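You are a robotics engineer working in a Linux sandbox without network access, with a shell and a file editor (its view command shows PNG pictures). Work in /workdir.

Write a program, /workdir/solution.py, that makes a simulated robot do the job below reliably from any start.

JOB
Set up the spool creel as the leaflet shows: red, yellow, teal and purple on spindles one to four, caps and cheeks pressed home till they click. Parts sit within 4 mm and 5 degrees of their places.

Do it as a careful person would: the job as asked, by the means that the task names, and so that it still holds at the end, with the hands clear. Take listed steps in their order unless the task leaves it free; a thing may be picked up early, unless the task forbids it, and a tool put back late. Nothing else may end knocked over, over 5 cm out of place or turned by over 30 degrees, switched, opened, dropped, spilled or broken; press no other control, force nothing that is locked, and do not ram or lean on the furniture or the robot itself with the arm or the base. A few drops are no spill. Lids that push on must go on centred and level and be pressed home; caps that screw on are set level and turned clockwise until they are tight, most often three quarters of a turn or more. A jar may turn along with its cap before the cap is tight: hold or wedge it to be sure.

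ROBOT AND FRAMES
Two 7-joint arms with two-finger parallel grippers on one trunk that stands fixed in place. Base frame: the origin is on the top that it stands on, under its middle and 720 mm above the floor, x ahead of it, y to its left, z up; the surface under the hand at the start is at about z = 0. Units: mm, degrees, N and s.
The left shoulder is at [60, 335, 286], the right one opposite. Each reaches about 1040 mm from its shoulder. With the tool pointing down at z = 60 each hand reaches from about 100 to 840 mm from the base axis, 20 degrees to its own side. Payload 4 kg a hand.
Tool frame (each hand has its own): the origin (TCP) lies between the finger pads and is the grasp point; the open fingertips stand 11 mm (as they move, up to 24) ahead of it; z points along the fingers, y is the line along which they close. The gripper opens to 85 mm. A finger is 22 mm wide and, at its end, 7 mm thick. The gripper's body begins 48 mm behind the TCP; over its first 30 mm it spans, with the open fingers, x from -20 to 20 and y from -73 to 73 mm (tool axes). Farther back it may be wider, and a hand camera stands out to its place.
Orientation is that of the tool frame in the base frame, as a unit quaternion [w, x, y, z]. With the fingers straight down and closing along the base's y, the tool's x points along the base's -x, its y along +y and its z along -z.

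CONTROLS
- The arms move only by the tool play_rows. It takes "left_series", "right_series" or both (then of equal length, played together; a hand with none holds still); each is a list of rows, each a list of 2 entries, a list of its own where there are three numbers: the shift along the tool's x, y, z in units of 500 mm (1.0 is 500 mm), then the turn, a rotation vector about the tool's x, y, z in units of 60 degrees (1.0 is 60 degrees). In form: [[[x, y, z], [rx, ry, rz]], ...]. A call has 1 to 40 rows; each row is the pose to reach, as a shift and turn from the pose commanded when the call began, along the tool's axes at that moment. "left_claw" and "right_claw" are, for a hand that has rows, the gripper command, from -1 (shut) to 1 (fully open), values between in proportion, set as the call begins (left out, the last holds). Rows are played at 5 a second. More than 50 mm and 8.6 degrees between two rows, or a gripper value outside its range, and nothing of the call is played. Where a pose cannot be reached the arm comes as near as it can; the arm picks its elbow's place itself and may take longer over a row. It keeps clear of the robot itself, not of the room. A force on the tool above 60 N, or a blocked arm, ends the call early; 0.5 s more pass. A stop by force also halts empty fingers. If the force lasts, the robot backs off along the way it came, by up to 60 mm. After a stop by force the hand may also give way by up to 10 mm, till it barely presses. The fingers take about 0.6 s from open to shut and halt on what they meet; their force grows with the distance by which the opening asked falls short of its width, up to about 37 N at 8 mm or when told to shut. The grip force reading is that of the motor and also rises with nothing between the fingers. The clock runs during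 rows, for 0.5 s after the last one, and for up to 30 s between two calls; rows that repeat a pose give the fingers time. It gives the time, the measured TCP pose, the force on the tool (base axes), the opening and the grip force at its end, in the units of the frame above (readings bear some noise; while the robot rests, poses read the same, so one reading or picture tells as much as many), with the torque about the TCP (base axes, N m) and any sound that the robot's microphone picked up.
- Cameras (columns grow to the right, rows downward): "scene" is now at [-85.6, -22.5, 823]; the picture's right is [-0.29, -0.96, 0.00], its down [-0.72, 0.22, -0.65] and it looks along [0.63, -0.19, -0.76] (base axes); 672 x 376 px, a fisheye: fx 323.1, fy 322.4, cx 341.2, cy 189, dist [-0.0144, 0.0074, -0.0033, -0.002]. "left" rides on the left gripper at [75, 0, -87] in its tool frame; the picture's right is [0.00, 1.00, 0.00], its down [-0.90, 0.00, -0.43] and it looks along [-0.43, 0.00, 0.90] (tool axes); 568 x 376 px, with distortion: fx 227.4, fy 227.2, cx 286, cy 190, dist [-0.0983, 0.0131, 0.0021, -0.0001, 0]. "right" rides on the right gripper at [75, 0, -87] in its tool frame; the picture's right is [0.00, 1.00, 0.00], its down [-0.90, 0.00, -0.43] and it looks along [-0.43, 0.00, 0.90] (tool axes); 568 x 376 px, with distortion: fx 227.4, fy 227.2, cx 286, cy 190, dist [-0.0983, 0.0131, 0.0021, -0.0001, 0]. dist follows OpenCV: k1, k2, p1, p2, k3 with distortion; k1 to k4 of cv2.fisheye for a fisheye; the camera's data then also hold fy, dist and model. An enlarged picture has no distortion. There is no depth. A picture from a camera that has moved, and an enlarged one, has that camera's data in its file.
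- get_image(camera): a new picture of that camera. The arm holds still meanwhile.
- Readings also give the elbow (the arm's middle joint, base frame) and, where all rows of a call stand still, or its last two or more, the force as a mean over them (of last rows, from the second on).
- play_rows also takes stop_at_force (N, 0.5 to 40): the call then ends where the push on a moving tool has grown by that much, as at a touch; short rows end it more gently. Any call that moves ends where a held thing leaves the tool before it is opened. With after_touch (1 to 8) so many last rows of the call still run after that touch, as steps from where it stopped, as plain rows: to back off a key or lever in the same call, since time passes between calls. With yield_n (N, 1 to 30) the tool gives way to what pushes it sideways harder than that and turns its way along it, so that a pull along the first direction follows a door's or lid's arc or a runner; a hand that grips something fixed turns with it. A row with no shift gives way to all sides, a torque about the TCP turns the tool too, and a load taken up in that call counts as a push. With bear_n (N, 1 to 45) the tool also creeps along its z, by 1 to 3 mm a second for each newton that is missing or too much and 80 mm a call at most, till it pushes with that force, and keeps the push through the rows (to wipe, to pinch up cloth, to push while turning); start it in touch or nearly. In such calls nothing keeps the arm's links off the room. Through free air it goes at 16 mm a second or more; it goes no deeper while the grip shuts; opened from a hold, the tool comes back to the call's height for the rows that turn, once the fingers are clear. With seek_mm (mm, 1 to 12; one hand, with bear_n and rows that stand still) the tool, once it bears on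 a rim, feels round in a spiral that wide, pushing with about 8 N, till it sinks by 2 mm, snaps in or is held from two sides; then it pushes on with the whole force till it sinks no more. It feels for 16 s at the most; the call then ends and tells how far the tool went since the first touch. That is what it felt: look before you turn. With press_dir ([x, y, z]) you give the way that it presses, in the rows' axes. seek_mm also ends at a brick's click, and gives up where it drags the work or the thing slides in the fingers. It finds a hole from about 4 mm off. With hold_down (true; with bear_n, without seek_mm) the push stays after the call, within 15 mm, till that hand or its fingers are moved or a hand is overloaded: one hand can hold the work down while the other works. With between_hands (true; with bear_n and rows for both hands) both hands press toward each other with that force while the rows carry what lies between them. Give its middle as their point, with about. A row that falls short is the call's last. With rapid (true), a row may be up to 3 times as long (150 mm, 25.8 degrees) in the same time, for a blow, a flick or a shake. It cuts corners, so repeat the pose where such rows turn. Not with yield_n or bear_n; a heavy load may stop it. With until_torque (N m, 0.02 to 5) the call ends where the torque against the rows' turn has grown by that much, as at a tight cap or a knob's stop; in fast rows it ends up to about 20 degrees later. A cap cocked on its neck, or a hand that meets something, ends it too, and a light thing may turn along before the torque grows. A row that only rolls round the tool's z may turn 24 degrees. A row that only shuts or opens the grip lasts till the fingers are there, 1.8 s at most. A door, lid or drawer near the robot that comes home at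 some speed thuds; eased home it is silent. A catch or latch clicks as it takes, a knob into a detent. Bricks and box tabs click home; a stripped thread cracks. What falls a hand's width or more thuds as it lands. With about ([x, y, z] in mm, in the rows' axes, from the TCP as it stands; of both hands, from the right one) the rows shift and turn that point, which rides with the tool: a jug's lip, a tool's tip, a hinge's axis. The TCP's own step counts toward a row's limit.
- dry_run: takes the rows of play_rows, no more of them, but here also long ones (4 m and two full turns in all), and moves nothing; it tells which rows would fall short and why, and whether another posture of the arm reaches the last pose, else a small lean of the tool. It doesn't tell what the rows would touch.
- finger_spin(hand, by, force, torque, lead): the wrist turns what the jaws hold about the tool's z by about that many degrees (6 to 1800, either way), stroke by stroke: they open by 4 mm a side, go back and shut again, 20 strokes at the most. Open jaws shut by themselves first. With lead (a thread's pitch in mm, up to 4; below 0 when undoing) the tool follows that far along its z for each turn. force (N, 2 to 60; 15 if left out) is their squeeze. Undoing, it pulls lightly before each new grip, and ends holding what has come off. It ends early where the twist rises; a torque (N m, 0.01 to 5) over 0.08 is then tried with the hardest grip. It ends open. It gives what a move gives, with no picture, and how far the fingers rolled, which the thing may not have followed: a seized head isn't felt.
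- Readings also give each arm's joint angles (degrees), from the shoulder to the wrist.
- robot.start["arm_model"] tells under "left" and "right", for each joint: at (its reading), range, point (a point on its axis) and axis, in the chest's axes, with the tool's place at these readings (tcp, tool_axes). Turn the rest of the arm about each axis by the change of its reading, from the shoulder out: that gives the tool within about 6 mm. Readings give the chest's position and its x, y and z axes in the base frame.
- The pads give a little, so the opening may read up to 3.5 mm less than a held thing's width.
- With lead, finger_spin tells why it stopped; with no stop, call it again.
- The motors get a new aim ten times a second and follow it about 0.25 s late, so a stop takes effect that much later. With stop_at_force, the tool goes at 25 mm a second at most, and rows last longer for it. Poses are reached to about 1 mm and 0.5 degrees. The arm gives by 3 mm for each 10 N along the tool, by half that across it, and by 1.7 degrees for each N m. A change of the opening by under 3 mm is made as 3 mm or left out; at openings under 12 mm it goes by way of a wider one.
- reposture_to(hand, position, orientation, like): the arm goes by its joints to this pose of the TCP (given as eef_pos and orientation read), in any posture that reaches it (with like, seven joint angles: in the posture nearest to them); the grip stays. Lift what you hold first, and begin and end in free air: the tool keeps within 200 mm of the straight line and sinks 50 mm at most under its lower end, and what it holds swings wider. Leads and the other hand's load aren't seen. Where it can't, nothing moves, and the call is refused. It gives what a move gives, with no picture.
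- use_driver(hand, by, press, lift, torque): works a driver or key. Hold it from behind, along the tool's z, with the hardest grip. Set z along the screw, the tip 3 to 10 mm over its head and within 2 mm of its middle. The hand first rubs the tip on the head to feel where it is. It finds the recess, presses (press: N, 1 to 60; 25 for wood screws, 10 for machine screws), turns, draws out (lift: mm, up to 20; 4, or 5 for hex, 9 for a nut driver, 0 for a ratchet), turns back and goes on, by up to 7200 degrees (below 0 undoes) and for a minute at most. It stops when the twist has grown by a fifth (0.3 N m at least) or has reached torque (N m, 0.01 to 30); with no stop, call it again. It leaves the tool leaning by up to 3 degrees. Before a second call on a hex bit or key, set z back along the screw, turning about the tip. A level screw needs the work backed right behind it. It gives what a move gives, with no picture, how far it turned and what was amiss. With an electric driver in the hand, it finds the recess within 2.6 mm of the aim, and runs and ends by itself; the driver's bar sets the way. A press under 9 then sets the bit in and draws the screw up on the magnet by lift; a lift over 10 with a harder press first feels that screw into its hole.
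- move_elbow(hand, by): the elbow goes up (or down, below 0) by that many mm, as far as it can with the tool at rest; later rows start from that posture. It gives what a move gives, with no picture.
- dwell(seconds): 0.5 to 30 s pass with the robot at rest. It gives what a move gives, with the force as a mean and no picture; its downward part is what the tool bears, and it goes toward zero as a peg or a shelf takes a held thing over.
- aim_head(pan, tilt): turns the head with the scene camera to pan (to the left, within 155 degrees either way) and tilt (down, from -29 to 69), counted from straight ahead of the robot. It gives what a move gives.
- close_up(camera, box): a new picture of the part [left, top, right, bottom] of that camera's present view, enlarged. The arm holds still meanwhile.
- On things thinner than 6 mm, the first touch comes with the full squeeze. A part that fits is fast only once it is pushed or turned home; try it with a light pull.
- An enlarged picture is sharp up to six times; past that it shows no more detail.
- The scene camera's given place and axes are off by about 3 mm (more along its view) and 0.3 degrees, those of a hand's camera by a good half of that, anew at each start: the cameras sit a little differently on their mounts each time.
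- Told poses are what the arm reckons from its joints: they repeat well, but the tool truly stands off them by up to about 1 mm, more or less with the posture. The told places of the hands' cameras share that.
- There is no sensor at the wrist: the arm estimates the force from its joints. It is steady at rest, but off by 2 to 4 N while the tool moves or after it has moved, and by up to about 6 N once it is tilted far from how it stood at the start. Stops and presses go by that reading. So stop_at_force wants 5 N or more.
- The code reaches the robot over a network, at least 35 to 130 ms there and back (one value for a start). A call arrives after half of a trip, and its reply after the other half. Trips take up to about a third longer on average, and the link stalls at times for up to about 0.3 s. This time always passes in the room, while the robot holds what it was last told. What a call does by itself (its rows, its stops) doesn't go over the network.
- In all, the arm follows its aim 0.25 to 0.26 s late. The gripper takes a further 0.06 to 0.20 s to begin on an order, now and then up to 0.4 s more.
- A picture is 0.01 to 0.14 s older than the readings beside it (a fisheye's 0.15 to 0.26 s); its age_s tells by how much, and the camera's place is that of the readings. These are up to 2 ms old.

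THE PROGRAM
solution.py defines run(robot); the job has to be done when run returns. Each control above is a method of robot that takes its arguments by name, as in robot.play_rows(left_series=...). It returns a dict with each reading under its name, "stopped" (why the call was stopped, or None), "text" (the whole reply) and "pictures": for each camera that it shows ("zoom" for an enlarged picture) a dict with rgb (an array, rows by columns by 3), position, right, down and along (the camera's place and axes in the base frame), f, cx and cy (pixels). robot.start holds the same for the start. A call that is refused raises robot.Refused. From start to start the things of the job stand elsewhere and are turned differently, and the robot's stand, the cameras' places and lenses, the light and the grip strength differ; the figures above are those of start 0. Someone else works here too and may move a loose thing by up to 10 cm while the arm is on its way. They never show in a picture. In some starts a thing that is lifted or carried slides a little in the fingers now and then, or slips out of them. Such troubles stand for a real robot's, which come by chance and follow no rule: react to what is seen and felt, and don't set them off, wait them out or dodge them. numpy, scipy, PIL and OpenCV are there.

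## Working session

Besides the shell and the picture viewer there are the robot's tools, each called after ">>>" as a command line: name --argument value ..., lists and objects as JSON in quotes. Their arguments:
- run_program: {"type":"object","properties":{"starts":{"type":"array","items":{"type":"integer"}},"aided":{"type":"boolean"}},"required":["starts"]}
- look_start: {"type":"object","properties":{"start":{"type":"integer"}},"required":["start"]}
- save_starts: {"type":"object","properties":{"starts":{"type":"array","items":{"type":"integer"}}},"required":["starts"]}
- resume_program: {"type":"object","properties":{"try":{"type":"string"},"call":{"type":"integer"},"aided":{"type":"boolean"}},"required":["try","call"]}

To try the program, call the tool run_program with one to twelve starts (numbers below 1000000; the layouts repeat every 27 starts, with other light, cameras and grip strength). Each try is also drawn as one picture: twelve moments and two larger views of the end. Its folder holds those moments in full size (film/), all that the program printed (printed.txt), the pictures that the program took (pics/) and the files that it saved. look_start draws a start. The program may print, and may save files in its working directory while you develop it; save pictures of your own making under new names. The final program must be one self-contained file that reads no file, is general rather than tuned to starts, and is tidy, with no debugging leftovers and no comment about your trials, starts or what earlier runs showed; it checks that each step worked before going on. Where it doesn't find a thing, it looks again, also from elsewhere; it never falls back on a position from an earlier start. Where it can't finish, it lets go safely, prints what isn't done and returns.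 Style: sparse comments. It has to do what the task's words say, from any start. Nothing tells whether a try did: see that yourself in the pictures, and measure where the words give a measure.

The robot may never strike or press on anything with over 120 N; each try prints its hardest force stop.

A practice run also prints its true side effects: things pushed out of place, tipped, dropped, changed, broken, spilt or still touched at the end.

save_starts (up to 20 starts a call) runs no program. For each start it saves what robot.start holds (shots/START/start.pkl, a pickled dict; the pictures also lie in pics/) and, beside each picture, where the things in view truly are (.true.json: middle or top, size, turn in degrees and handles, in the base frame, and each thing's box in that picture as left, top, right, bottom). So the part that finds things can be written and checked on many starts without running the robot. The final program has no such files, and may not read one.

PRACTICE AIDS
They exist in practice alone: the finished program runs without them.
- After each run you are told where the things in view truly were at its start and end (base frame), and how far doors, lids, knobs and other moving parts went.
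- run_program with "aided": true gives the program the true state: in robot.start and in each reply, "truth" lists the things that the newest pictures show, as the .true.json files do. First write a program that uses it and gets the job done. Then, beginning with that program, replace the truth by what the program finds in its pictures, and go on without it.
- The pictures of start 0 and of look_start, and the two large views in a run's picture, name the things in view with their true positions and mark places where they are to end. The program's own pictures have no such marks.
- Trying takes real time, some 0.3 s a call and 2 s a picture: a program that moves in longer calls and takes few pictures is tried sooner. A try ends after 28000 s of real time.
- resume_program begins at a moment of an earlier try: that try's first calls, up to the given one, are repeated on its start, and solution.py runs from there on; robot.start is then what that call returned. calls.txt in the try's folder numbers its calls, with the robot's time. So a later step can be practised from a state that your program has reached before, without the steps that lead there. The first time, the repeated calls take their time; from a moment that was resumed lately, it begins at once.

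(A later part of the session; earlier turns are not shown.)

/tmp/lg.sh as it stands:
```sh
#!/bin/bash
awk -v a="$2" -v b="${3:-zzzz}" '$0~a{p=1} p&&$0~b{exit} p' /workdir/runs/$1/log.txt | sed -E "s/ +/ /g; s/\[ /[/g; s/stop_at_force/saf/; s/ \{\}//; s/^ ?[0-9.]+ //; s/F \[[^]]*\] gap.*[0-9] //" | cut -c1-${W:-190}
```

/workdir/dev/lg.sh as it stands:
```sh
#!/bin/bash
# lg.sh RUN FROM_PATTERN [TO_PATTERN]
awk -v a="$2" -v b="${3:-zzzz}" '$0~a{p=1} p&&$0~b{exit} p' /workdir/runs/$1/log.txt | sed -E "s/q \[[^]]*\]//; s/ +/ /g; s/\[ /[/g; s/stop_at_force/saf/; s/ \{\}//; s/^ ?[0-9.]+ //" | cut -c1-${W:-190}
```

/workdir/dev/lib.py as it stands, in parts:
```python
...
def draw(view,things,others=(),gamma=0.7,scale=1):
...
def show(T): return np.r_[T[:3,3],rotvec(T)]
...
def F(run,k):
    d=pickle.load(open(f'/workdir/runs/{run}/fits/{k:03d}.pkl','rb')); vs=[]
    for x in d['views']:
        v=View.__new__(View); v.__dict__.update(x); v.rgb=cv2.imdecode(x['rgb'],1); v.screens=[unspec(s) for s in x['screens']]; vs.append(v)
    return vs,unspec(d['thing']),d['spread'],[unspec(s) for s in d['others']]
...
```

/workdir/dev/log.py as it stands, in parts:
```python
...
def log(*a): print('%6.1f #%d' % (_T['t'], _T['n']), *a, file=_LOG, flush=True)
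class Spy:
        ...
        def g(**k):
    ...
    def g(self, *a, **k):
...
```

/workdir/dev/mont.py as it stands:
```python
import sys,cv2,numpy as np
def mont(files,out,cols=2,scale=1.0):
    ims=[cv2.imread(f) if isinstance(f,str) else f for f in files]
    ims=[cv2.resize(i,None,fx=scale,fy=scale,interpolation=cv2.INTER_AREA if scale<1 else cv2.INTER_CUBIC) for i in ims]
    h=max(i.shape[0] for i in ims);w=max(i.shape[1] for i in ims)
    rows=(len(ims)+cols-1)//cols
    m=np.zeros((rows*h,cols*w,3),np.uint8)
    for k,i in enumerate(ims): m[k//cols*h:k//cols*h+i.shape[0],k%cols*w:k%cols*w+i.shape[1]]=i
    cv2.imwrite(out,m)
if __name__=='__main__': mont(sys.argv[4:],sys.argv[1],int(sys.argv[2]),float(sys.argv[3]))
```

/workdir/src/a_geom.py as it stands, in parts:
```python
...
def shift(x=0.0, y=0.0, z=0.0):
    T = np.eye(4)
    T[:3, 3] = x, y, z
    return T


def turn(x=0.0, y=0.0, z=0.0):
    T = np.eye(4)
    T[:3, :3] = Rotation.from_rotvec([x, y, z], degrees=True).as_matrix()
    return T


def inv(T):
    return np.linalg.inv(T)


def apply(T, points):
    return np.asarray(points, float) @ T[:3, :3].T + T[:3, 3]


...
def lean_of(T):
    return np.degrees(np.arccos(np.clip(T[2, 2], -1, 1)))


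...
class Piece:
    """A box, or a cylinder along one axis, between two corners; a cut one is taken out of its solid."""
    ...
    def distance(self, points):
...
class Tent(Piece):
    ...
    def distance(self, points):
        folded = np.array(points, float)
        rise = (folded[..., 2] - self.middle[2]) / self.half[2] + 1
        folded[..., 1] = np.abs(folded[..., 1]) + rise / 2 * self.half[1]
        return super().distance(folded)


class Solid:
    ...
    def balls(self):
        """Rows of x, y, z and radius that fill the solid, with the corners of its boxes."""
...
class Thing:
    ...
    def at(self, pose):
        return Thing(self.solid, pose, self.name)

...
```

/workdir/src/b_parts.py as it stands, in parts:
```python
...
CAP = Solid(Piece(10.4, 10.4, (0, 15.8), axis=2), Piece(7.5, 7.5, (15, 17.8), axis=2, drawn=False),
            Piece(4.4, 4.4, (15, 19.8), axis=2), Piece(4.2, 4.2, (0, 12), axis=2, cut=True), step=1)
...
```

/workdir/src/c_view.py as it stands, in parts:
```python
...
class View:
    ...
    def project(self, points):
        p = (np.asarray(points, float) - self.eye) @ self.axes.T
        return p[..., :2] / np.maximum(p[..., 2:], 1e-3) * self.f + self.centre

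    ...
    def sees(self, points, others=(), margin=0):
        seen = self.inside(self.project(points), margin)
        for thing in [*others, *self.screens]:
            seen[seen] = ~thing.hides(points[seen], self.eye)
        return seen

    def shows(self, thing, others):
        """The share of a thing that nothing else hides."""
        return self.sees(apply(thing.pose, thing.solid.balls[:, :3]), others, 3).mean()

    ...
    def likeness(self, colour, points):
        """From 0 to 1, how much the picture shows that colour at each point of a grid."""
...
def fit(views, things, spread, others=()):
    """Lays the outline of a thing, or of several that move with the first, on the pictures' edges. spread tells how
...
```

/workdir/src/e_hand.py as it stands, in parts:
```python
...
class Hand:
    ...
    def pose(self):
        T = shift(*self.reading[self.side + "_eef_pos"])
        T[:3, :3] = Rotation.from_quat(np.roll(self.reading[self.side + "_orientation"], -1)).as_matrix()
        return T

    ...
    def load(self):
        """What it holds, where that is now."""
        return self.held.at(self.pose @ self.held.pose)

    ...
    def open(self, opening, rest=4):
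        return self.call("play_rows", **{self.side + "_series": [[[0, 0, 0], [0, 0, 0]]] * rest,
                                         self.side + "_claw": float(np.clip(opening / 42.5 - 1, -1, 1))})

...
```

```bash
cd /workdir && grep -E '#330 +fit|#330 take' runs/030_start69/log.txt | cut -c1-200; grep -E '#341 +fit' runs/030_start70/log.txt | cut -c1-200;  grep -E '#411 +fit' runs/030_start70/log.txt | cut -c1-200; W=230 dev/lg.sh 030_start70 '#416 ' '#612 ' | grep -v 'pick .* none\|calibrate\|fitted base\|genexpr\|ranked\|swing\|travel\|FIND_F' | head -70; W=230 dev/lg.sh 030_start72 '#508 STEP' '#560 ' | grep -v 'pick .* none\|calibrate\|fitted base\|genexpr\|ranked\|swing\|travel\|FIND_F' | head -30; grep 'take_stock' runs/030_start72/log.txt | grep cap | tail -12 | cut -c1-220
```

```text
 674.2 #330   fit 255 <genexpr> cap share 0.87 moved [-17.42  -8.96   0.    -0.     0.     0.  ] at [ 359.27 -179.96    0.  ] 0.0 err 
 674.2 #330   fit 256 <genexpr> cap share 0.18 moved [ -1.45 -13.02   0.    -0.     0.    -0.  ] at [ 380.23 -184.02    0.  ] -0.0 err 
 674.2 #330   fit 257 <genexpr> cap share 0.68 moved [-9.27 14.2   0.    0.    0.    0.  ] at [ 362.25 -167.59    0.  ] 60.0 err 
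 674.2 #330   fit 258 <genexpr> cap share 0.00 moved [ 0.  0.  0.  0.  0. -0.] at [ 374.19 -166.67    0.  ] 120.0 err 
 674.2 #330   fit 259 <genexpr> cap share 0.00 moved [0. 0. 0. 0. 0. 0.] at [ 371.69 -171.      0.  ] 180.0 err 
 674.2 #330   fit 260 <genexpr> cap share 0.88 moved [16.76 -7.26  0.   -0.   -0.    0.  ] at [ 359.51 -186.21    0.  ] -120.0 err 
 674.2 #330   fit 261 <genexpr> cap share 0.32 moved [ 2.21 -3.96 -0.   -0.    0.    0.  ] at [ 376.87 -179.22   -0.  ] -60.0 err 
 674.2 #330 take_stock 0.6s cap0.47@359,-186,0
 709.7 #341   fit 270 <genexpr> cap share 0.60 moved [ 6.75 -0.94 -0.   -0.   -0.    0.  ] at [ 696.01 -224.99   -0.  ] 0.0 err 
 709.7 #341   fit 271 <genexpr> cap share 0.70 moved [ 3.98 -1.31 -0.01 -0.    0.    0.  ] at [ 698.24 -225.37   -0.01] 0.0 err 
 709.7 #341   fit 272 <genexpr> cap share 0.72 moved [-1.86 -6.71  0.   -0.   -0.    0.  ] at [ 696.64 -224.69    0.  ] 60.0 err 
 709.7 #341   fit 273 <genexpr> cap share 0.75 moved [-9.4  -6.47  0.01  0.    0.    0.  ] at [ 697.06 -224.64    0.01] 120.0 err 
 709.7 #341   fit 274 <genexpr> cap share 0.62 moved [-12.26   0.9    0.     0.     0.     0.  ] at [ 696.52 -224.95    0.  ] -180.0 err 
 709.7 #341   fit 275 <genexpr> cap share 0.58 moved [-3.1   4.3   0.01 -0.    0.    0.  ] at [ 692.03 -227.85    0.01] -120.0 err 
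 709.7 #341   fit 276 <genexpr> cap share 0.71 moved [-1.07  5.99 -0.01  0.   -0.    0.  ] at [ 696.41 -224.46   -0.01] -60.0 err 
 709.7 #341   fit 277 <genexpr> cap share 0.72 moved [4.   6.36 0.   0.   0.   0.  ] at [733.27  10.32   0.  ] 0.0 err 
 709.7 #341   fit 278 <genexpr> cap share 0.68 moved [0.07 6.46 0.   0.   0.   0.  ] at [734.33  10.43   0.  ] 0.0 err 
 709.7 #341   fit 279 <genexpr> cap share 0.64 moved [ 3.56 -1.62  0.    0.   -0.    0.  ] at [734.95  10.57   0.  ] 60.0 err 
 709.7 #341   fit 280 <genexpr> cap share 0.70 moved [-1.62 -6.63  0.01 -0.   -0.   -0.  ] at [733.32  10.21   0.01] 120.0 err 
 709.7 #341   fit 281 <genexpr> cap share 0.69 moved [-9.44 -6.21  0.01 -0.   -0.    0.  ] at [733.7   10.17   0.01] -180.0 err 
 709.7 #341   fit 282 <genexpr> cap share 0.67 moved [-13.66   1.74   0.02  -0.     0.     0.  ] at [735.11  10.59   0.02] -120.0 err 
 709.7 #341   fit 283 <genexpr> cap share 0.71 moved [-7.88  6.91  0.    0.    0.    0.  ] at [733.81   9.92   0.  ] -60.0 err 
 944.4 #411   fit 357 ranked cap share 0.75 moved [ 0.02 15.81 -2.27  9.62  1.38  0.27] at [ 241.28 -484.84   21.94] 14.0 err 
 944.4 #411   fit 358 find_fallen cap share 0.70 moved [-0.04 -0.07 -0.16  0.04 -0.04 -0.  ] at [ 241.12 -484.76   21.98] 11.1 err 
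#416 fit 386 find_fallen cap share 0.11 moved [0.05 -0.09 0. 0. 0. -0. ] at [247.83 -512.32 5.43] -0.0 err 
#505 take_stock 1.0s cap0.31@402,-132,0
#505 TAKE cap 
#505 !! take Lost the cap lies where the fingers can't take it
#505 RECOVER 
#505 HUNT cap
#521 fit 512 find_fallen cap share 0.58 moved [0.06 -0.03 0.03 0.05 0.06 0. ] at [212.13 -455.59 -0.89] 179.9 err 
#558 fit 564 find_fallen cap share 0.63 moved [0.06 0.09 -0.31 0.02 0.02 0. ] at [207.94 -495.84 15.54] 3.8 err 
#571 take_stock 0.5s cap0.85@136,405,0
#571 TAKE cap 
#571 pick 0.7s (np.float64(23.1), 'right', [66.0, 64.0, -0.0, 43.0, -47.0, 74.0, 98.0], 'spin', -150, 'tilt', 45, 'w', 21)
#571 FETCH cap right 
#577 play r fetch 1 {'right_claw': -0.2} [149.4 398.6 164.9] F [-0.2 2.7 0. ] gap 34.4 0.0 
#578 take_stock 0.5s cap0.80@135,405,0
#579 fit 602 fetch* cap share 0.99 moved [-0.16 -0.08 -0.01 -0. 0. 0. ] at [135.77 404.96 -0.05] 0.0 err 
#579 !! fetch Hiccup there is no room for the fingers at the cap
#579 RECOVER 
#579 TAKE cap 
#579 pick 0.6s (np.float64(23.5), 'left', [-35.0, 27.0, 0.0, 125.0, 3.0, 73.0, 2.0], 'spin', -150, 'tilt', 45, 'w', 21)
#579 FETCH cap left 
#586 play l fetch 1 {'left_claw': -0.2} [150.2 411.4 164.3] F [-1.2 3.2 -3.4] gap 33.6 0.1 
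#587 take_stock 0.5s cap0.69@135,405,0
#588 fit 610 fetch* cap share 0.85 moved [0.11 -0.28 -0.08 0. 0. 0. ] at [135.98 405.52 -0.1 ] 120.0 err 
#588 fit 611 fetch* cap share 0.85 moved [0.11 -0.32 -0.02 0. 0. 0. ] at [136.02 405.54 -0.04] 120.0 err 
#588 !! fetch Hiccup there is no room for the fingers at the cap
#588 RECOVER 
#588 TAKE cap 
#588 pick 0.6s (np.float64(23.9), 'right', [66.0, 64.0, -0.0, 43.0, -47.0, 74.0, -82.0], 'spin', 30, 'tilt', 45, 'w', 21)
#588 FETCH cap right 
#595 play r fetch 1 {'right_claw': -0.2} [147.6 398.2 165.1] F [0.5 1.1 -0.6] gap 34.4 0.0 
#596 take_stock 0.5s cap0.77@136,405,0
#597 fit 619 fetch* cap share 0.92 moved [0.04 0.13 0.05 0. 0. 0. ] at [136.27 405.29 0.01] -60.0 err 
#597 !! fetch Hiccup there is no room for the fingers at the cap
#597 RECOVER 
#597 TAKE cap 
#597 pick 0.7s (np.float64(24.7), 'left', [-98.0, 33.0, -45.0, 126.0, 5.0, 72.0, 151.0], 'spin', 135, 'tilt', 45, 'w', 21)
#597 FETCH cap left 
#605 play l fetch 1 {'left_claw': -0.2} [139.5 411.5 169.6] F [-1.1 3.8 -4.3] gap 33.6 0.0 
#606 take_stock 0.5s cap0.80@135,404,0
#607 fit 627 fetch* cap share 0.94 moved [0.13 -0.12 -0.04 -0. 0. 0. ] at [135.25 404.68 -0.05] 0.0 err 
#608 play l approach 19 {'saf': 10} [124.5 415.1 55.7] F [-2.1 0.2 -3.7] gap 33.6 0.1 
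#609 fit 628 fetch* cap share 0.82 moved [0.07 0.11 0.26 -0. -0. 0. ] at [135.32 404.79 0.21] 0.0 err 
#609 fit 629 fetch* cap share 0.82 moved [0.06 0.09 0.01 -0. -0. 0. ] at [135.31 404.77 -0.04] 0.0 err 
#610 play l approach 5 {'saf': 10} [124.2 415.3 26.6] F [-1.3 0.6 -2.9] gap 33.6 0.1 
#611 play l fetch 2 {'left_claw': -1.0} [124.2 415.2 26.9] F [-1.5 0.7 -2.6] gap 20.9 25.1 
#508 STEP cap 
#508 TAKE cap 
#508 !! take Lost the cap lies where the fingers can't take it
#508 RECOVER 
#508 HUNT cap
#550 !! find_fallen Hiccup no camera gets a view of that place
#550 RECOVER 
#551 play r rise 3 [339.3 -215.9 159.4] F [0.5 0.3 0.6] gap 58.8 0.1 
#551 TAKE cap 
#551 pick 0.7s (np.float64(12.6), 'left', [15.0, 23.0, 45.0, 114.0, -21.0, 51.0, 11.0], 'spin', -90, 'tilt', 0, 'w', 21)
#551 FETCH cap left 
#556 play l fetch 1 {'left_claw': -0.2} [415.1 448.7 162.2] F [0.6 -0.9 1. ] gap 34.3 0.0 
#557 take_stock 0.5s cap0.68@405,448,0 cap0.41@273,38,0 cap0.49@234,39,0 was0.71@128,537,0 cap0.48@69,291,0
#558 fit 574 fetch* cap share 0.92 moved [-0.33 -0.04 -0.15 0. -0. 0. ] at [405.64 448.37 -0.2 ] -120.0 err 
#559 play l approach 19 {'saf': 10} [404.9 448.1 54.3] F [0.6 -1.1 1.5] gap 34.3 0.2 
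 594.2 #261 take_stock 0.1s cap0.75@566,611,0 cap0.71@374,553,0 cap0.55@405,449,0 cap0.41@273,38,0 tea0.67@492,388,0 pur0.74@38,232,0 cap0.49@234,39,0 cap0.65@329,38,0 yel0.56@257,422,0 was0.71@128,537,0 cap0.48@69,291,0
 604.4 #266 take_stock 0.1s cap0.75@566,611,0 cap0.71@374,553,0 cap0.55@405,449,0 cap0.41@273,38,0 tea0.67@492,388,0 pur0.74@38,232,0 cap0.49@234,39,0 cap0.65@329,38,0 yel0.56@257,422,0 was0.71@128,537,0 cap0.48@69,291,0
 608.7 #269 take_stock 0.0s cap0.75@566,611,0 cap0.71@374,553,0 cap0.55@405,449,0 cap0.41@273,38,0 tea0.67@492,388,0 pur0.74@38,232,0 cap0.49@234,39,0 cap0.65@329,38,0 yel0.56@257,422,0 was0.71@128,537,0 cap0.48@69,291,0
 619.9 #274 take_stock 0.1s yel0.57@256,421,0 cap0.75@566,611,0 cap0.71@374,553,0 cap0.55@405,449,0 cap0.41@273,38,0 tea0.67@492,388,0 pur0.74@38,232,0 cap0.49@234,39,0 cap0.65@329,38,0 was0.71@128,537,0 cap0.48@69,291,0
 634.5 #280 take_stock 0.1s yel0.57@256,421,0 cap0.75@566,611,0 cap0.71@374,553,0 cap0.55@405,449,0 cap0.41@273,38,0 tea0.67@492,388,0 pur0.74@38,232,0 cap0.49@234,39,0 cap0.65@329,38,0 was0.71@128,537,0 cap0.48@69,291,0
 761.4 #337 take_stock 0.6s yel0.86@256,421,0 cap0.77@373,552,0 cap0.75@566,611,0 cap0.55@405,449,0 cap0.41@273,38,0 tea0.67@492,388,0 pur0.74@38,232,0 cap0.49@234,39,0 cap0.65@329,38,0 was0.71@128,537,0 cap0.48@69,291,0
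 813.2 #363 take_stock 0.7s tea0.76@492,388,0 cap0.74@405,447,0 cap0.77@373,552,0 cap0.75@566,611,0 cap0.41@273,38,0 pur0.74@38,232,0 cap0.49@234,39,0 cap0.65@329,38,0 was0.71@128,537,0 cap0.48@69,291,0
 868.4 #391 take_stock 0.2s pur0.66@38,232,0 cap0.74@405,447,0 cap0.77@373,552,0 cap0.75@566,611,0 cap0.41@273,38,0 cap0.49@234,39,0 cap0.65@329,38,0 was0.71@128,537,0 cap0.48@69,291,0
 918.0 #417 take_stock 1.7s cap0.77@373,553,0 cap0.74@305,665,0 cap0.62@405,448,0 cap0.75@566,611,0 cap0.41@273,38,0 cap0.49@234,39,0 cap0.65@329,38,0 was0.71@128,537,0 cap0.48@69,291,0
 965.1 #448 take_stock 0.5s cap0.72@565,610,0 cap0.74@305,665,0 cap0.62@405,448,0 cap0.41@273,38,0 cap0.49@234,39,0 cap0.65@329,38,0 was0.71@128,537,0 cap0.48@69,291,0
1013.9 #481 take_stock 0.5s cap0.71@306,665,0 cap0.62@405,448,0 cap0.41@273,38,0 cap0.49@234,39,0 cap0.65@329,38,0 was0.71@128,537,0 cap0.48@69,291,0
1235.5 #557 take_stock 0.5s cap0.68@405,448,0 cap0.41@273,38,0 cap0.49@234,39,0 was0.71@128,537,0 cap0.48@69,291,0
```

```bash
cd /workdir && cat > /tmp/caps.py <<'EOF'
from lib import *
import re
rows=[]
for run in sorted(glob.glob('/workdir/runs/030_*')):
    r=os.path.basename(run); L=open(run+'/log.txt').read().split('\n')
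    grp=[]
    for l in L:
        m=re.match(r'\s*\S+ #(\d+)\s+fit (\d+) <genexpr> cap share (\S+) moved .* at \[([^\]]*)\]',l)
        if m:
            grp.append((int(m[2]),float(m[3]),np.array(m[4].split(),float),int(m[1])))
            if len(grp)==7:
                b=max(grp,key=lambda g:g[1]); rows.append((r,grp[0][0],*b,[g[1] for g in grp])); grp=[]
pickle.dump(rows,open('/tmp/caps.pkl','wb'))
print(len(rows), sum(r[3]>.62 for r in rows))
ims=[]
for r in rows:
    if r[3]>.62:
        vs,t,sp,oth=F(r[0],r[2]); t=t.at(shift(*r[4]))
        best=max(vs,key=lambda v:v.shows(t,oth)*v.f/np.linalg.norm(v.eye-t.middle))
        u=best.project(t.middle); s=best.f/np.linalg.norm(best.eye-t.middle); h=32*s
        M=np.array([[48/h,0,48-u[0]*48/h],[0,48/h,48-u[1]*48/h]])
        im=cv2.warpAffine((255*(best.rgb[...,::-1]/255.)**.7).astype('u1'),M,(96,96),flags=cv2.INTER_CUBIC)
        cv2.putText(im,'%d'%rows.index(r) if False else '%d'%[i for i,x in enumerate(rows) if x is r][0],(1,10),0,.35,(0,255,255))
        cv2.putText(im,'%.2f'%r[3],(1,92),0,.35,(0,255,255))
        ims.append(im)
while len(ims)%15: ims.append(ims[0]*0)
cv2.imwrite('/tmp/caps.png',np.vstack([np.hstack(ims[i:i+15]) for i in range(0,len(ims),15)]))
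EOF
dev/py /tmp/caps.py
```

```text
187 167
```

View /tmp/caps.png

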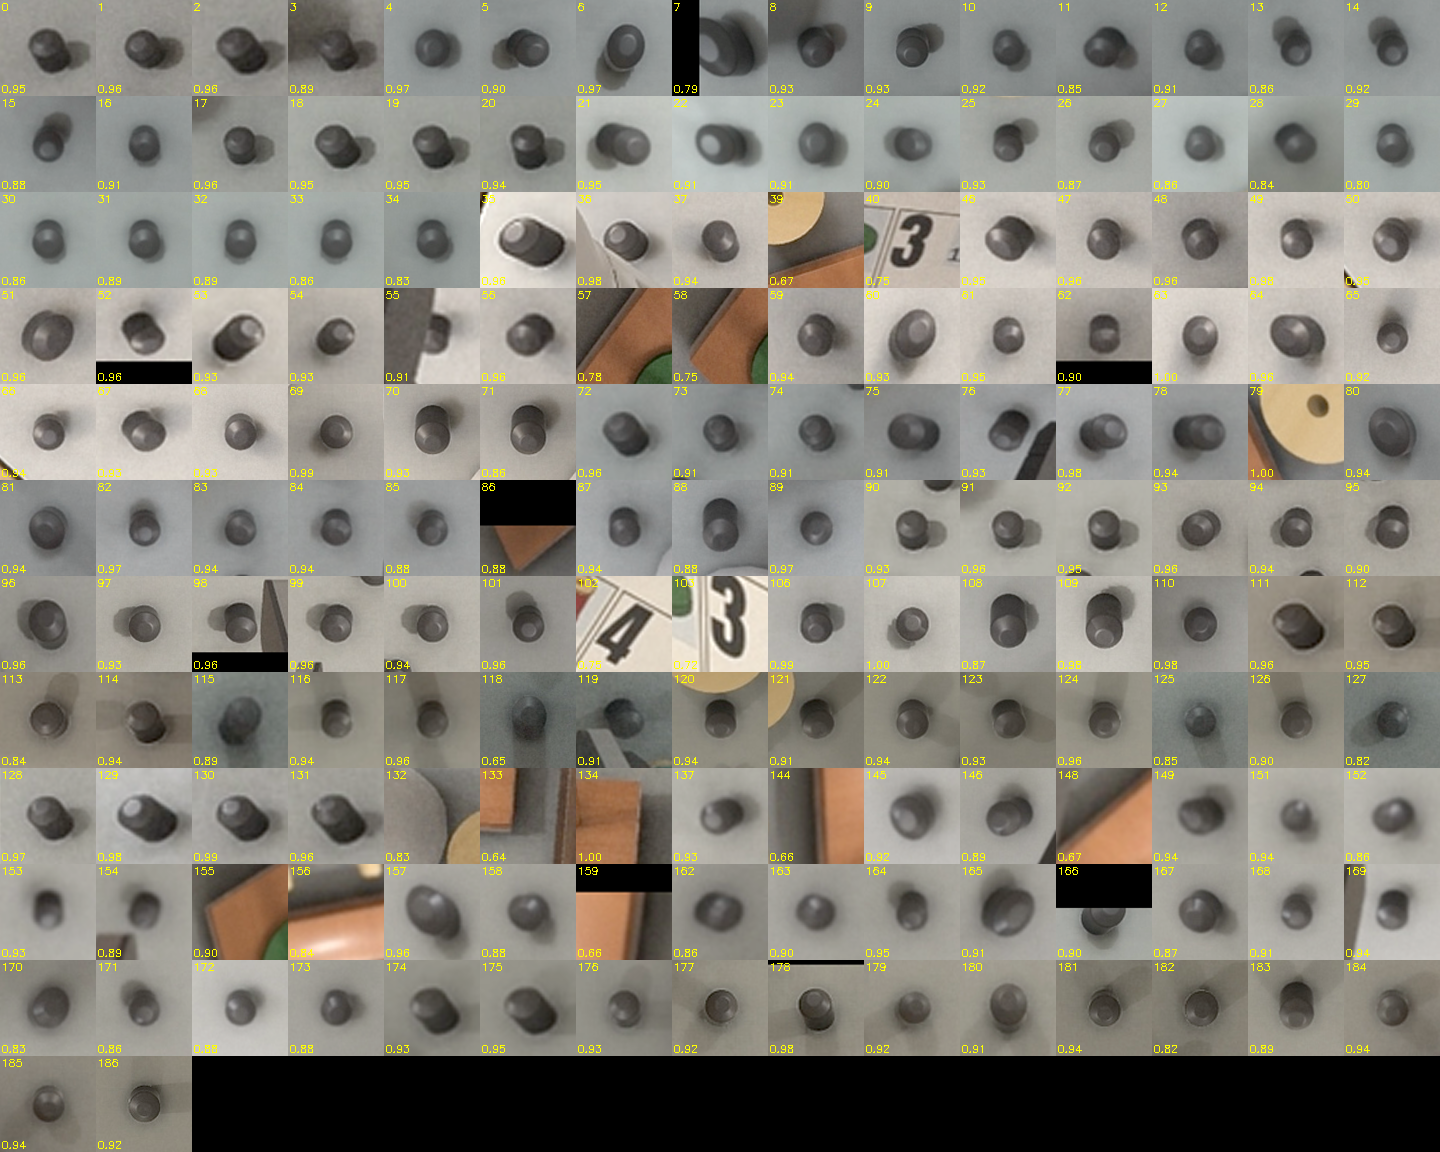

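```bash
cd /workdir && cat > /tmp/caps2.py <<'EOF'
from lib import *
rows=pickle.load(open('/tmp/caps.pkl','rb'))
ims=[]
for i in (40,102,103):
    r=rows[i]; vs,t,sp,oth=F(r[0],r[2]); t=t.at(shift(*r[4])); print(r[:6])
    lf=[o for o in oth if o.name=='leaflet'][0]; print(show(lf.pose), lf.distance(t.middle), vs[0].eye, vs[0].shows(t,oth))
    im=draw(vs[0],[t],[])
    for u in vs[0].project(apply(lf.pose,[[x,y,z] for x in (-212,212) for y,z in ((-100,0),(100,0),(0,278))])): cv2.circle(im,tuple(int(a) for a in u),5,(0,0,255),2)
    ims.append(im)
cv2.imwrite('/tmp/a.png',np.hstack([cv2.resize(i,(560,370)) for i in ims]))
false={39,40,57,58,79,86,102,103,132,133,134,144,148,155,156,159}
for i,r in enumerate(rows):
    if r[3]>.62:
        vs,t,sp,oth=F(r[0],r[2]); t=t.at(shift(*r[4]))
        sh=max(v.shows(t,oth) for v in vs)
        bl=max(v.likeness('black',apply(t.pose,CAP.balls[:1,:3]*0+[[a,b,12] for a in (-5,0,5) for b in (-5,0,5)])[None]).mean() for v in vs)
        if i in false or sh<.9 or bl<.55: print(i,'F' if i in false else ' ',r[0],r[4],'share',r[3],'shows %.2f black %.2f'%(sh,bl))
EOF
dev/py /tmp/caps2.py
```

```text
('030_start68', 123, 126, 0.75, array([701.35,  15.96,  -0.  ]), 180)
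[594.  84.   0.  -0.  -0. -98.] 19.33576604786714 [566.32 119.44 400.32] 1.0
('030_start70', 270, 273, 0.75, array([ 697.06, -224.64,    0.01]), 341)
[ 590.  -60.    0.   -0.   -0. -104.] 47.27462954807629 [ 522.68 -127.58  396.11] 1.0
('030_start70', 277, 277, 0.72, array([733.27,  10.32,   0.  ]), 341)
[ 590.  -60.    0.   -0.   -0. -104.] 25.56347208413007 [ 522.68 -127.58  396.11] 1.0
4   030_start66 [477.35 548.36  -0.03] share 0.97 shows 1.00 black 0.55
7   030_start66 [476.84 547.77  -0.02] share 0.79 shows 0.73 black 0.71
36   030_start68 [146.32 366.16   0.  ] share 0.98 shows 0.78 black 0.66
39 F 030_start68 [336.63 289.11   0.  ] share 0.67 shows 0.96 black 0.63
40 F 030_start68 [701.35  15.96  -0.  ] share 0.75 shows 1.00 black 0.46
57 F 030_start68 [409.85  -0.5    0.  ] share 0.78 shows 0.05 black 0.00
58 F 030_start68 [426.65   0.47   0.  ] share 0.75 shows 0.05 black 0.00
59   030_start68 [145.86 360.88  -0.02] share 0.94 shows 1.00 black 0.55
63   030_start68 [121.71 658.83  -0.02] share 1.0 shows 1.00 black 0.52
64   030_start68 [235.24 709.96  -0.02] share 0.96 shows 1.00 black 0.53
79 F 030_start69 [248.19 112.27  -0.01] share 1.0 shows 0.03 black 0.00
83   030_start69 [129.47 189.53  -0.04] share 0.94 shows 1.00 black 0.52
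84   030_start69 [171.9  166.9   -0.05] share 0.94 shows 1.00 black 0.50
86 F 030_start69 [ 359.51 -186.21    0.  ] share 0.88 shows 0.03 black 0.00
88   030_start69 [105.03 399.97  -0.03] share 0.88 shows 1.00 black 0.43
102 F 030_start70 [ 697.06 -224.64    0.01] share 0.75 shows 1.00 black 0.51
103 F 030_start70 [733.27  10.32   0.  ] share 0.72 shows 1.00 black 0.26
132 F 030_start72 [ 69.21 291.27   0.01] share 0.83 shows 0.13 black 0.38
133 F 030_start72 [191.7   23.22   0.01] share 0.64 shows 0.97 black 0.74
134 F 030_start72 [322.16  37.41   0.  ] share 1.0 shows 0.08 black 0.00
144 F 030_start72 [288.82  27.98   0.  ] share 0.66 shows 0.58 black 0.28
148 F 030_start72 [268.56  34.21   0.  ] share 0.67 shows 0.35 black 0.06
155 F 030_start72 [329.89  38.27   0.  ] share 0.9 shows 0.03 black 0.00
156 F 030_start72 [234.58  39.7    0.02] share 0.84 shows 0.10 black 0.00
159 F 030_start72 [273.38  38.53   0.01] share 0.66 shows 0.09 black 0.00
163   030_start72 [373.25 553.99  -0.03] share 0.9 shows 1.00 black 0.50
166   030_start72 [373.26 552.36  -0.02] share 0.9 shows 0.40 black 0.51
178   030_start73 [153.65 400.84  -0.01] share 0.98 shows 1.00 black 0.49
```

View /tmp/a.png

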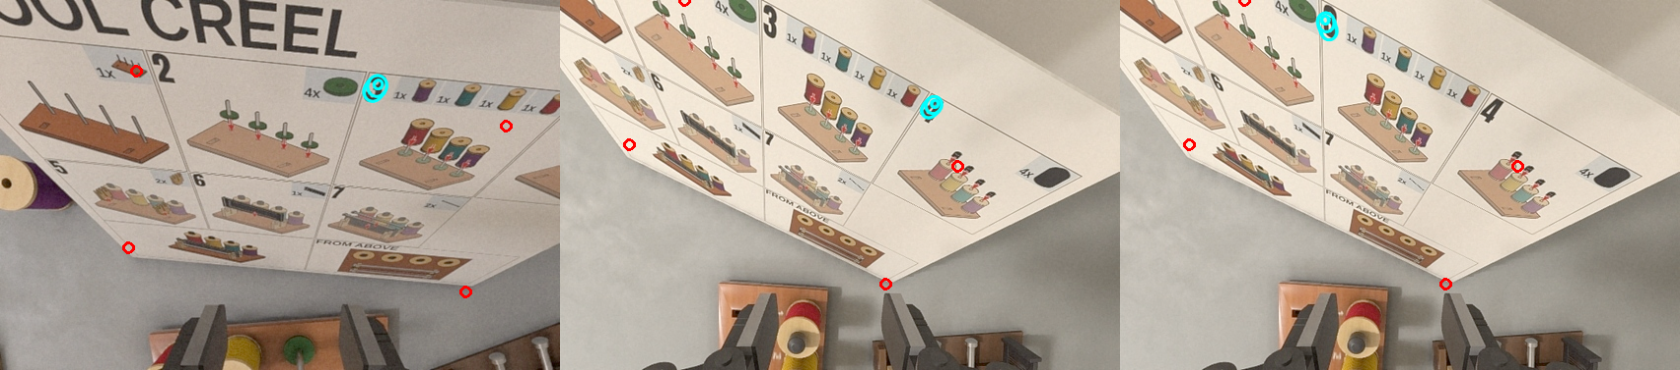

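```bash
cd /workdir && cat > /tmp/lf.py <<'EOF'
from lib import *
rows=pickle.load(open('/tmp/caps.pkl','rb'))
ims=[]
def lines(v,lf):
    im=(255*(v.rgb[...,::-1]/255.)**.8).astype('u1').copy()
    for x in (-212,212):
        for z in range(0,400,10):
            u=v.project(apply(lf.pose,[x,-100+.36*z,z])); cv2.circle(im,tuple(int(a) for a in np.clip(u,-1e4,1e4)),2,(0,0,255) if z<=278 else (255,0,0),-1)
    for x in range(-212,213,12):
        for y,z in ((-100,0),(0,278)):
            u=v.project(apply(lf.pose,[x,y,z])); cv2.circle(im,tuple(int(a) for a in np.clip(u,-1e4,1e4)),2,(0,0,255),-1)
    return im
for i in (40,102):
    r=rows[i]; vs,t,sp,oth=F(r[0],r[2]); lf=[o for o in oth if o.name=='leaflet'][0]
    ims.append(lines(vs[0],lf))
    vs,t,sp,oth=F(r[0],1); ims.append(lines(vs[1],lf))
cv2.imwrite('/tmp/a.png',np.vstack([np.hstack([cv2.resize(i,(760,500)) for i in ims[k:k+2]]) for k in (0,2)]))
EOF
dev/py /tmp/lf.py
```

```text
(no output)
```

View /tmp/a.png

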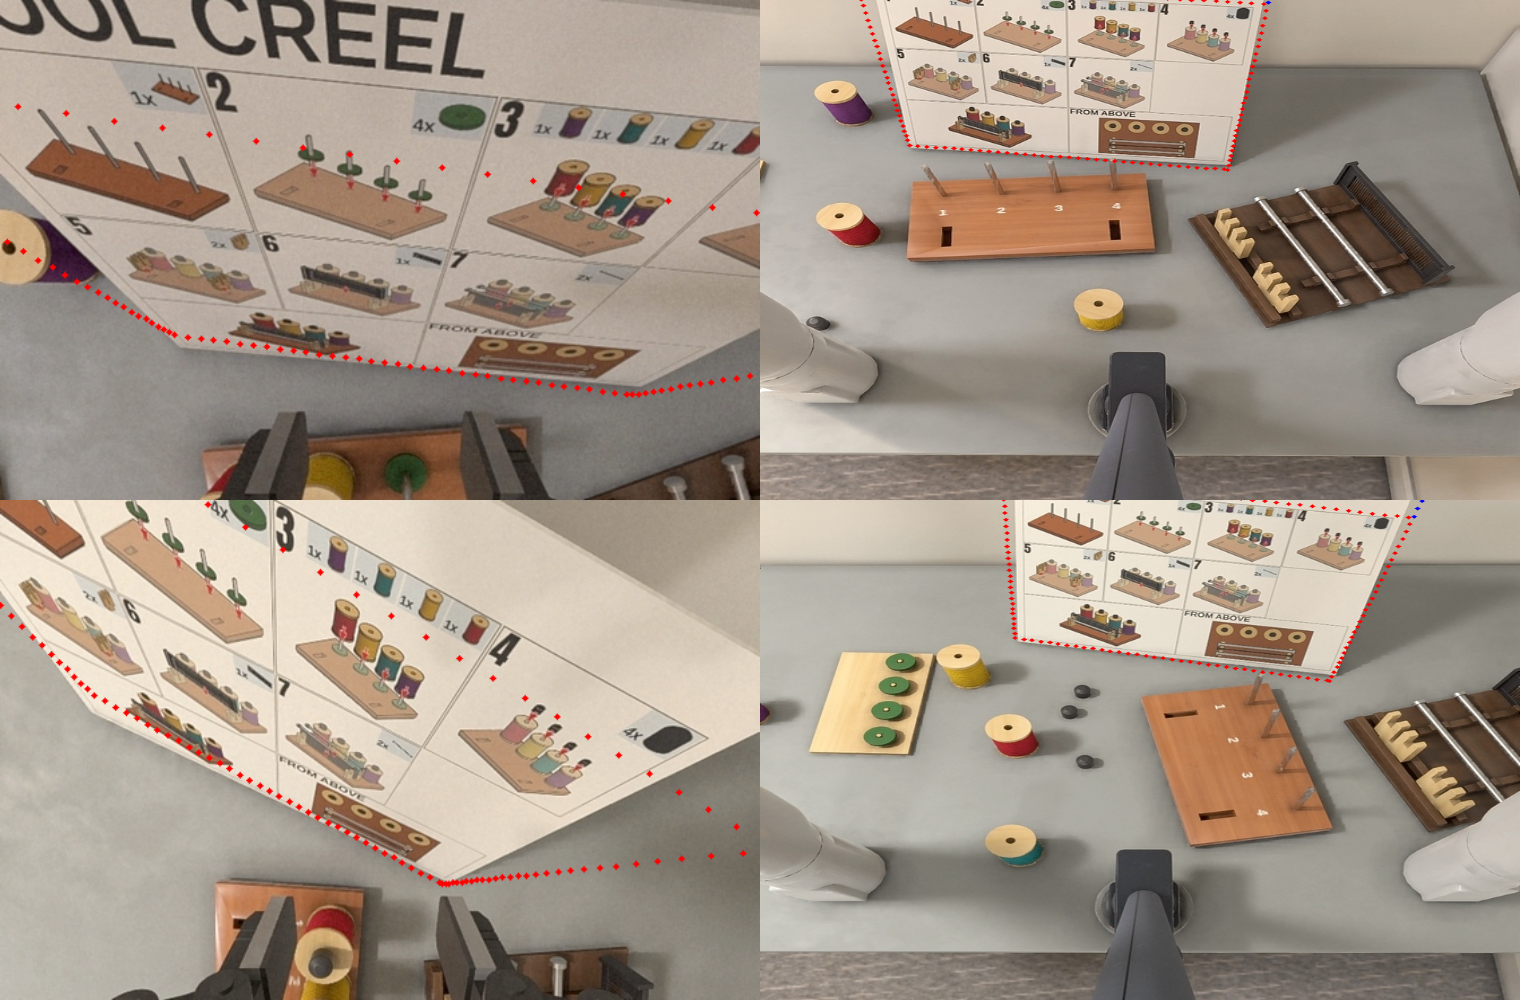

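```bash
cd /workdir && cat > /tmp/lf.py <<'EOF'
from lib import *
rows=pickle.load(open('/tmp/caps.pkl','rb'))
ims=[]
def lines(v,lf):
    im=(255*(v.rgb[...,::-1]/255.)**.8).astype('u1').copy()
    for ang,col in ((25,(0,0,255)),(30,(0,160,0)),(35,(255,0,0))):
        s,c=np.sin(np.radians(ang)),np.cos(np.radians(ang))
        for x in (-210,210):
            for z in range(0,298,11):
                u=v.project(apply(lf.pose,[x,-100+s*z,c*z])); cv2.circle(im,tuple(int(a) for a in np.clip(u,-1e4,1e4)),2,col,-1)
        for x in range(-210,213,12):
            for y,z in ((-100,0),(-100+297*s,297*c)):
                u=v.project(apply(lf.pose,[x,y,z])); cv2.circle(im,tuple(int(a) for a in np.clip(u,-1e4,1e4)),2,col,-1)
    return im
for i in (40,102):
    r=rows[i]; vs,t,sp,oth=F(r[0],r[2]); lf=[o for o in oth if o.name=='leaflet'][0]
    ims.append(lines(vs[0],lf))
    vs,t,sp,oth=F(r[0],1); ims.append(lines(vs[1],lf))
cv2.imwrite('/tmp/a.png',np.vstack([np.hstack([cv2.resize(i,(760,500)) for i in ims[k:k+2]]) for k in (0,2)]))
EOF
dev/py /tmp/lf.py; cat shots/0/pics/*scene*.true.json | python -c "
import json,sys
d=json.load(sys.stdin); print(d.keys()); print([t['name'] for t in d['things']])"
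```

```text
dict_keys(['time_s', 'things'])
['creel base', 'felt brake washer', 'red yarn spool', 'felt brake washer', 'yellow yarn spool', 'felt brake washer', 'teal yarn spool', 'felt brake washer', 'purple yarn spool', 'tension bar', 'tension bar', 'reed', 'stop cap', 'stop cap', 'stop cap', 'stop cap']
```

View /tmp/a.png

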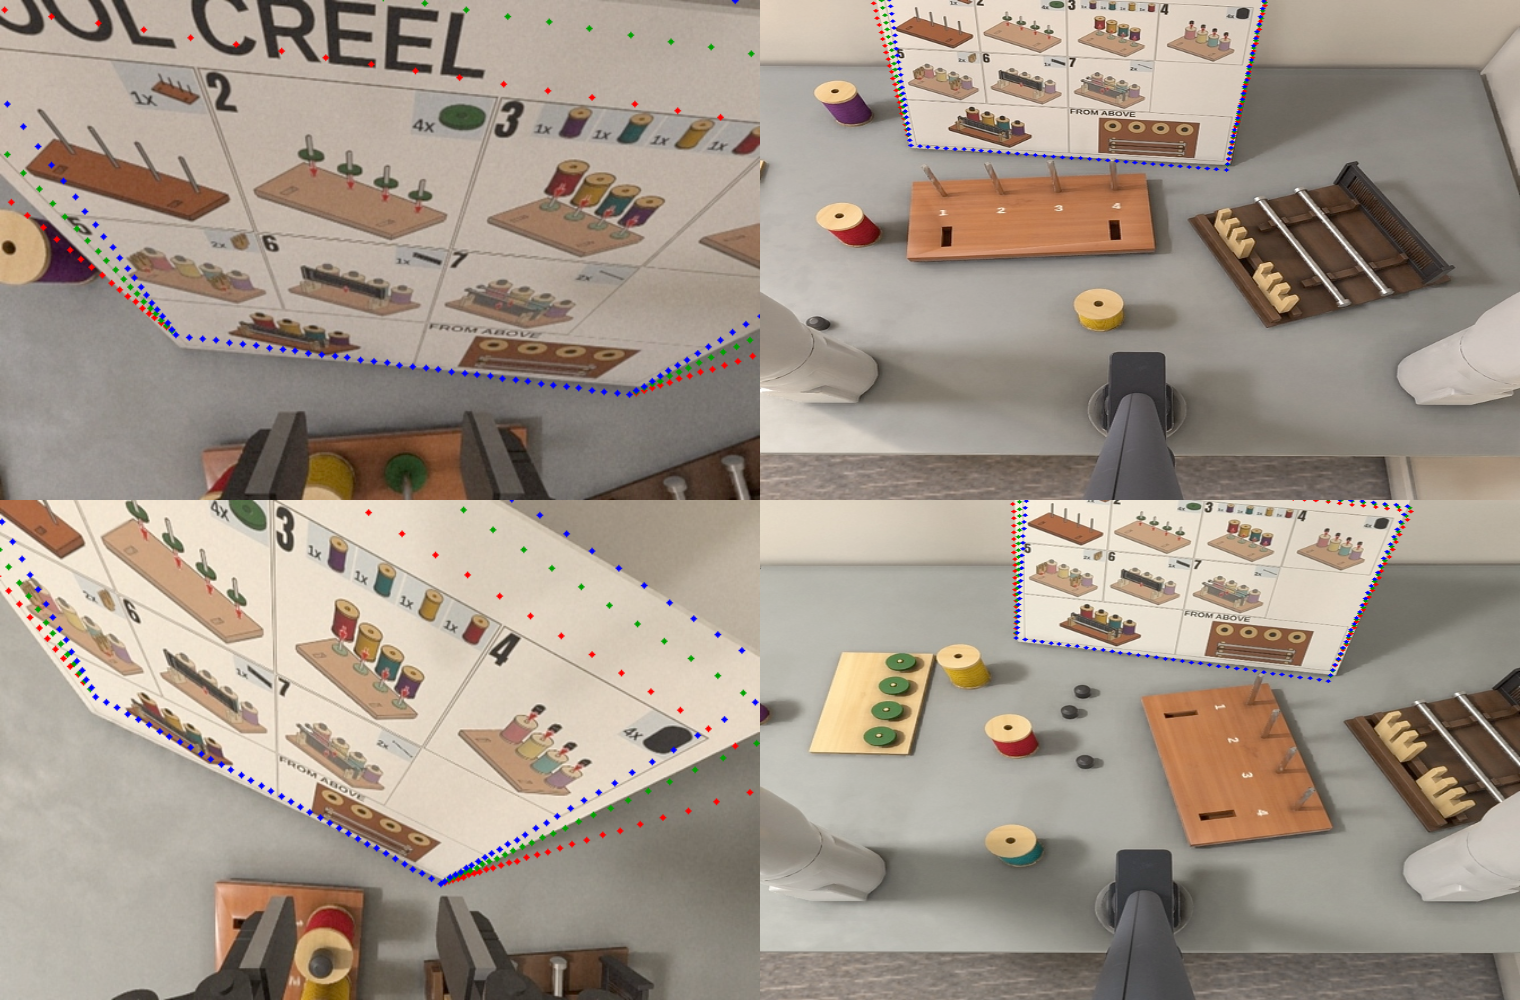

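```bash
cd /workdir && cat > /tmp/lf2.py <<'EOF'
from lib import *
import re
PAGE=Solid(Piece(212,(0,2),(0,300)),step=4)
ims=[]
for run in sorted(glob.glob('/workdir/runs/030_*')+glob.glob('/workdir/runs/029_*')):
    r=os.path.basename(run); seen=set(); views=[]; lf=None
    for l in open(run+'/log.txt'):
        m=re.match(r'\s*\S+ #(\d+)\s+fit (\d+) (\S+)',l)
        if m and m[1] not in seen and m[3] in('<genexpr>','ranked','fitted'):
            seen.add(m[1]); vs,t,sp,oth=F(r,int(m[2]))
            l_=[o for o in oth if o.name=='leaflet']
            if not l_: continue
            lf=l_[0]; v=vs[0]
            if v.eye[2]>700: continue
            P=apply(lf.pose,[[x,-100+.5*z,z] for x in(-212,212) for z in range(60,260,20)])
            n=v.sees(P,[],5).sum()
            views.append((n*(v.eye[0]>350),len(views),v,[o for o in oth if o is not lf]))
    views.sort(key=lambda a:-a[0]); views=[v for v in views[:3] if v[0]>=5]
    if not views: print(r,'none'); continue
    res=[]
    for a in range(14,42,3):
        T=lf.pose@shift(0,-100,0)@turn(x=-a)
        p,s=fit([v[2] for v in views],Thing(PAGE,T),(3,3,.5,1.5,.1,1),views[0][3])
        res.append((round(s,2),round(lean_of(p),1),p))
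    b=max(res,key=lambda x:x[0]); print(r,[v[0] for v in views],b[:2],show(inv(lf.pose)@b[2]))
    ims.append(cv2.resize(draw(views[0][2],[Thing(PAGE,b[2])]),(380,250)))
while len(ims)%4: ims.append(ims[0]*0)
cv2.imwrite('/tmp/a.png',np.vstack([np.hstack(ims[i:i+4]) for i in range(0,len(ims),4)]))
EOF
dev/py /tmp/lf2.py
```

```text
029_start54 [np.int64(5), np.int64(5)] (np.float64(0.99), np.float64(27.9)) [  5.68 -98.77  -1.11 -27.91   0.28   2.2 ]
029_start55 none
029_start56 none
029_start57 [np.int64(10), np.int64(10), np.int64(5)] (np.float64(0.85), np.float64(30.6)) [   4.96 -100.22    0.64  -30.62    0.57    2.49]
029_start58 [np.int64(10), np.int64(10)] (np.float64(0.95), np.float64(36.4)) [  4.65 -95.74  -2.45 -36.4    0.8    3.01]
029_start59 none
029_start60 [np.int64(8), np.int64(8), np.int64(6)] (np.float64(0.78), np.float64(31.6)) [  5.15 -99.48  -0.31 -31.65   0.41   2.39]
029_start61 [np.int64(14), np.int64(9), np.int64(5)] (np.float64(0.79), np.float64(31.2)) [   0.86 -107.55    3.13  -31.16    0.46    2.68]
029_start62 none
029_start63 [np.int64(6), np.int64(5)] (np.float64(0.71), np.float64(29.9)) [  6.7  -88.86  -5.79 -29.94  -0.09   0.03]
029_start64 [np.int64(5), np.int64(5)] (np.float64(0.99), np.float64(28.6)) [ -0.88 -92.02  -2.9  -28.61   0.3    1.68]
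029_start65 none
030_start66 [np.int64(7), np.int64(7), np.int64(6)] (np.float64(0.88), np.float64(25.4)) [  5.98 -91.49  -3.06 -25.45   0.37   2.46]
030_start67 none
030_start68 [np.int64(10), np.int64(10), np.int64(9)] (np.float64(0.88), np.float64(31.3)) [   5.09 -100.68    1.21  -31.26    0.6     2.48]
030_start69 [np.int64(16), np.int64(16), np.int64(10)] (np.float64(0.68), np.float64(30.0)) [   0.07 -109.66    5.4   -29.96    0.68    2.73]
030_start70 [np.int64(13), np.int64(11), np.int64(10)] (np.float64(0.62), np.float64(26.2)) [   2.19 -101.73    0.77  -26.24    0.23    1.66]
030_start71 [np.int64(12), np.int64(5), np.int64(5)] (np.float64(0.85), np.float64(28.8)) [ -2.69 -91.35  -4.19 -28.83   0.59   2.9 ]
030_start72 [np.int64(10), np.int64(10), np.int64(8)] (np.float64(0.65), np.float64(24.5)) [  3.29 -96.22  -1.33 -24.47   0.53   2.56]
030_start73 none
```

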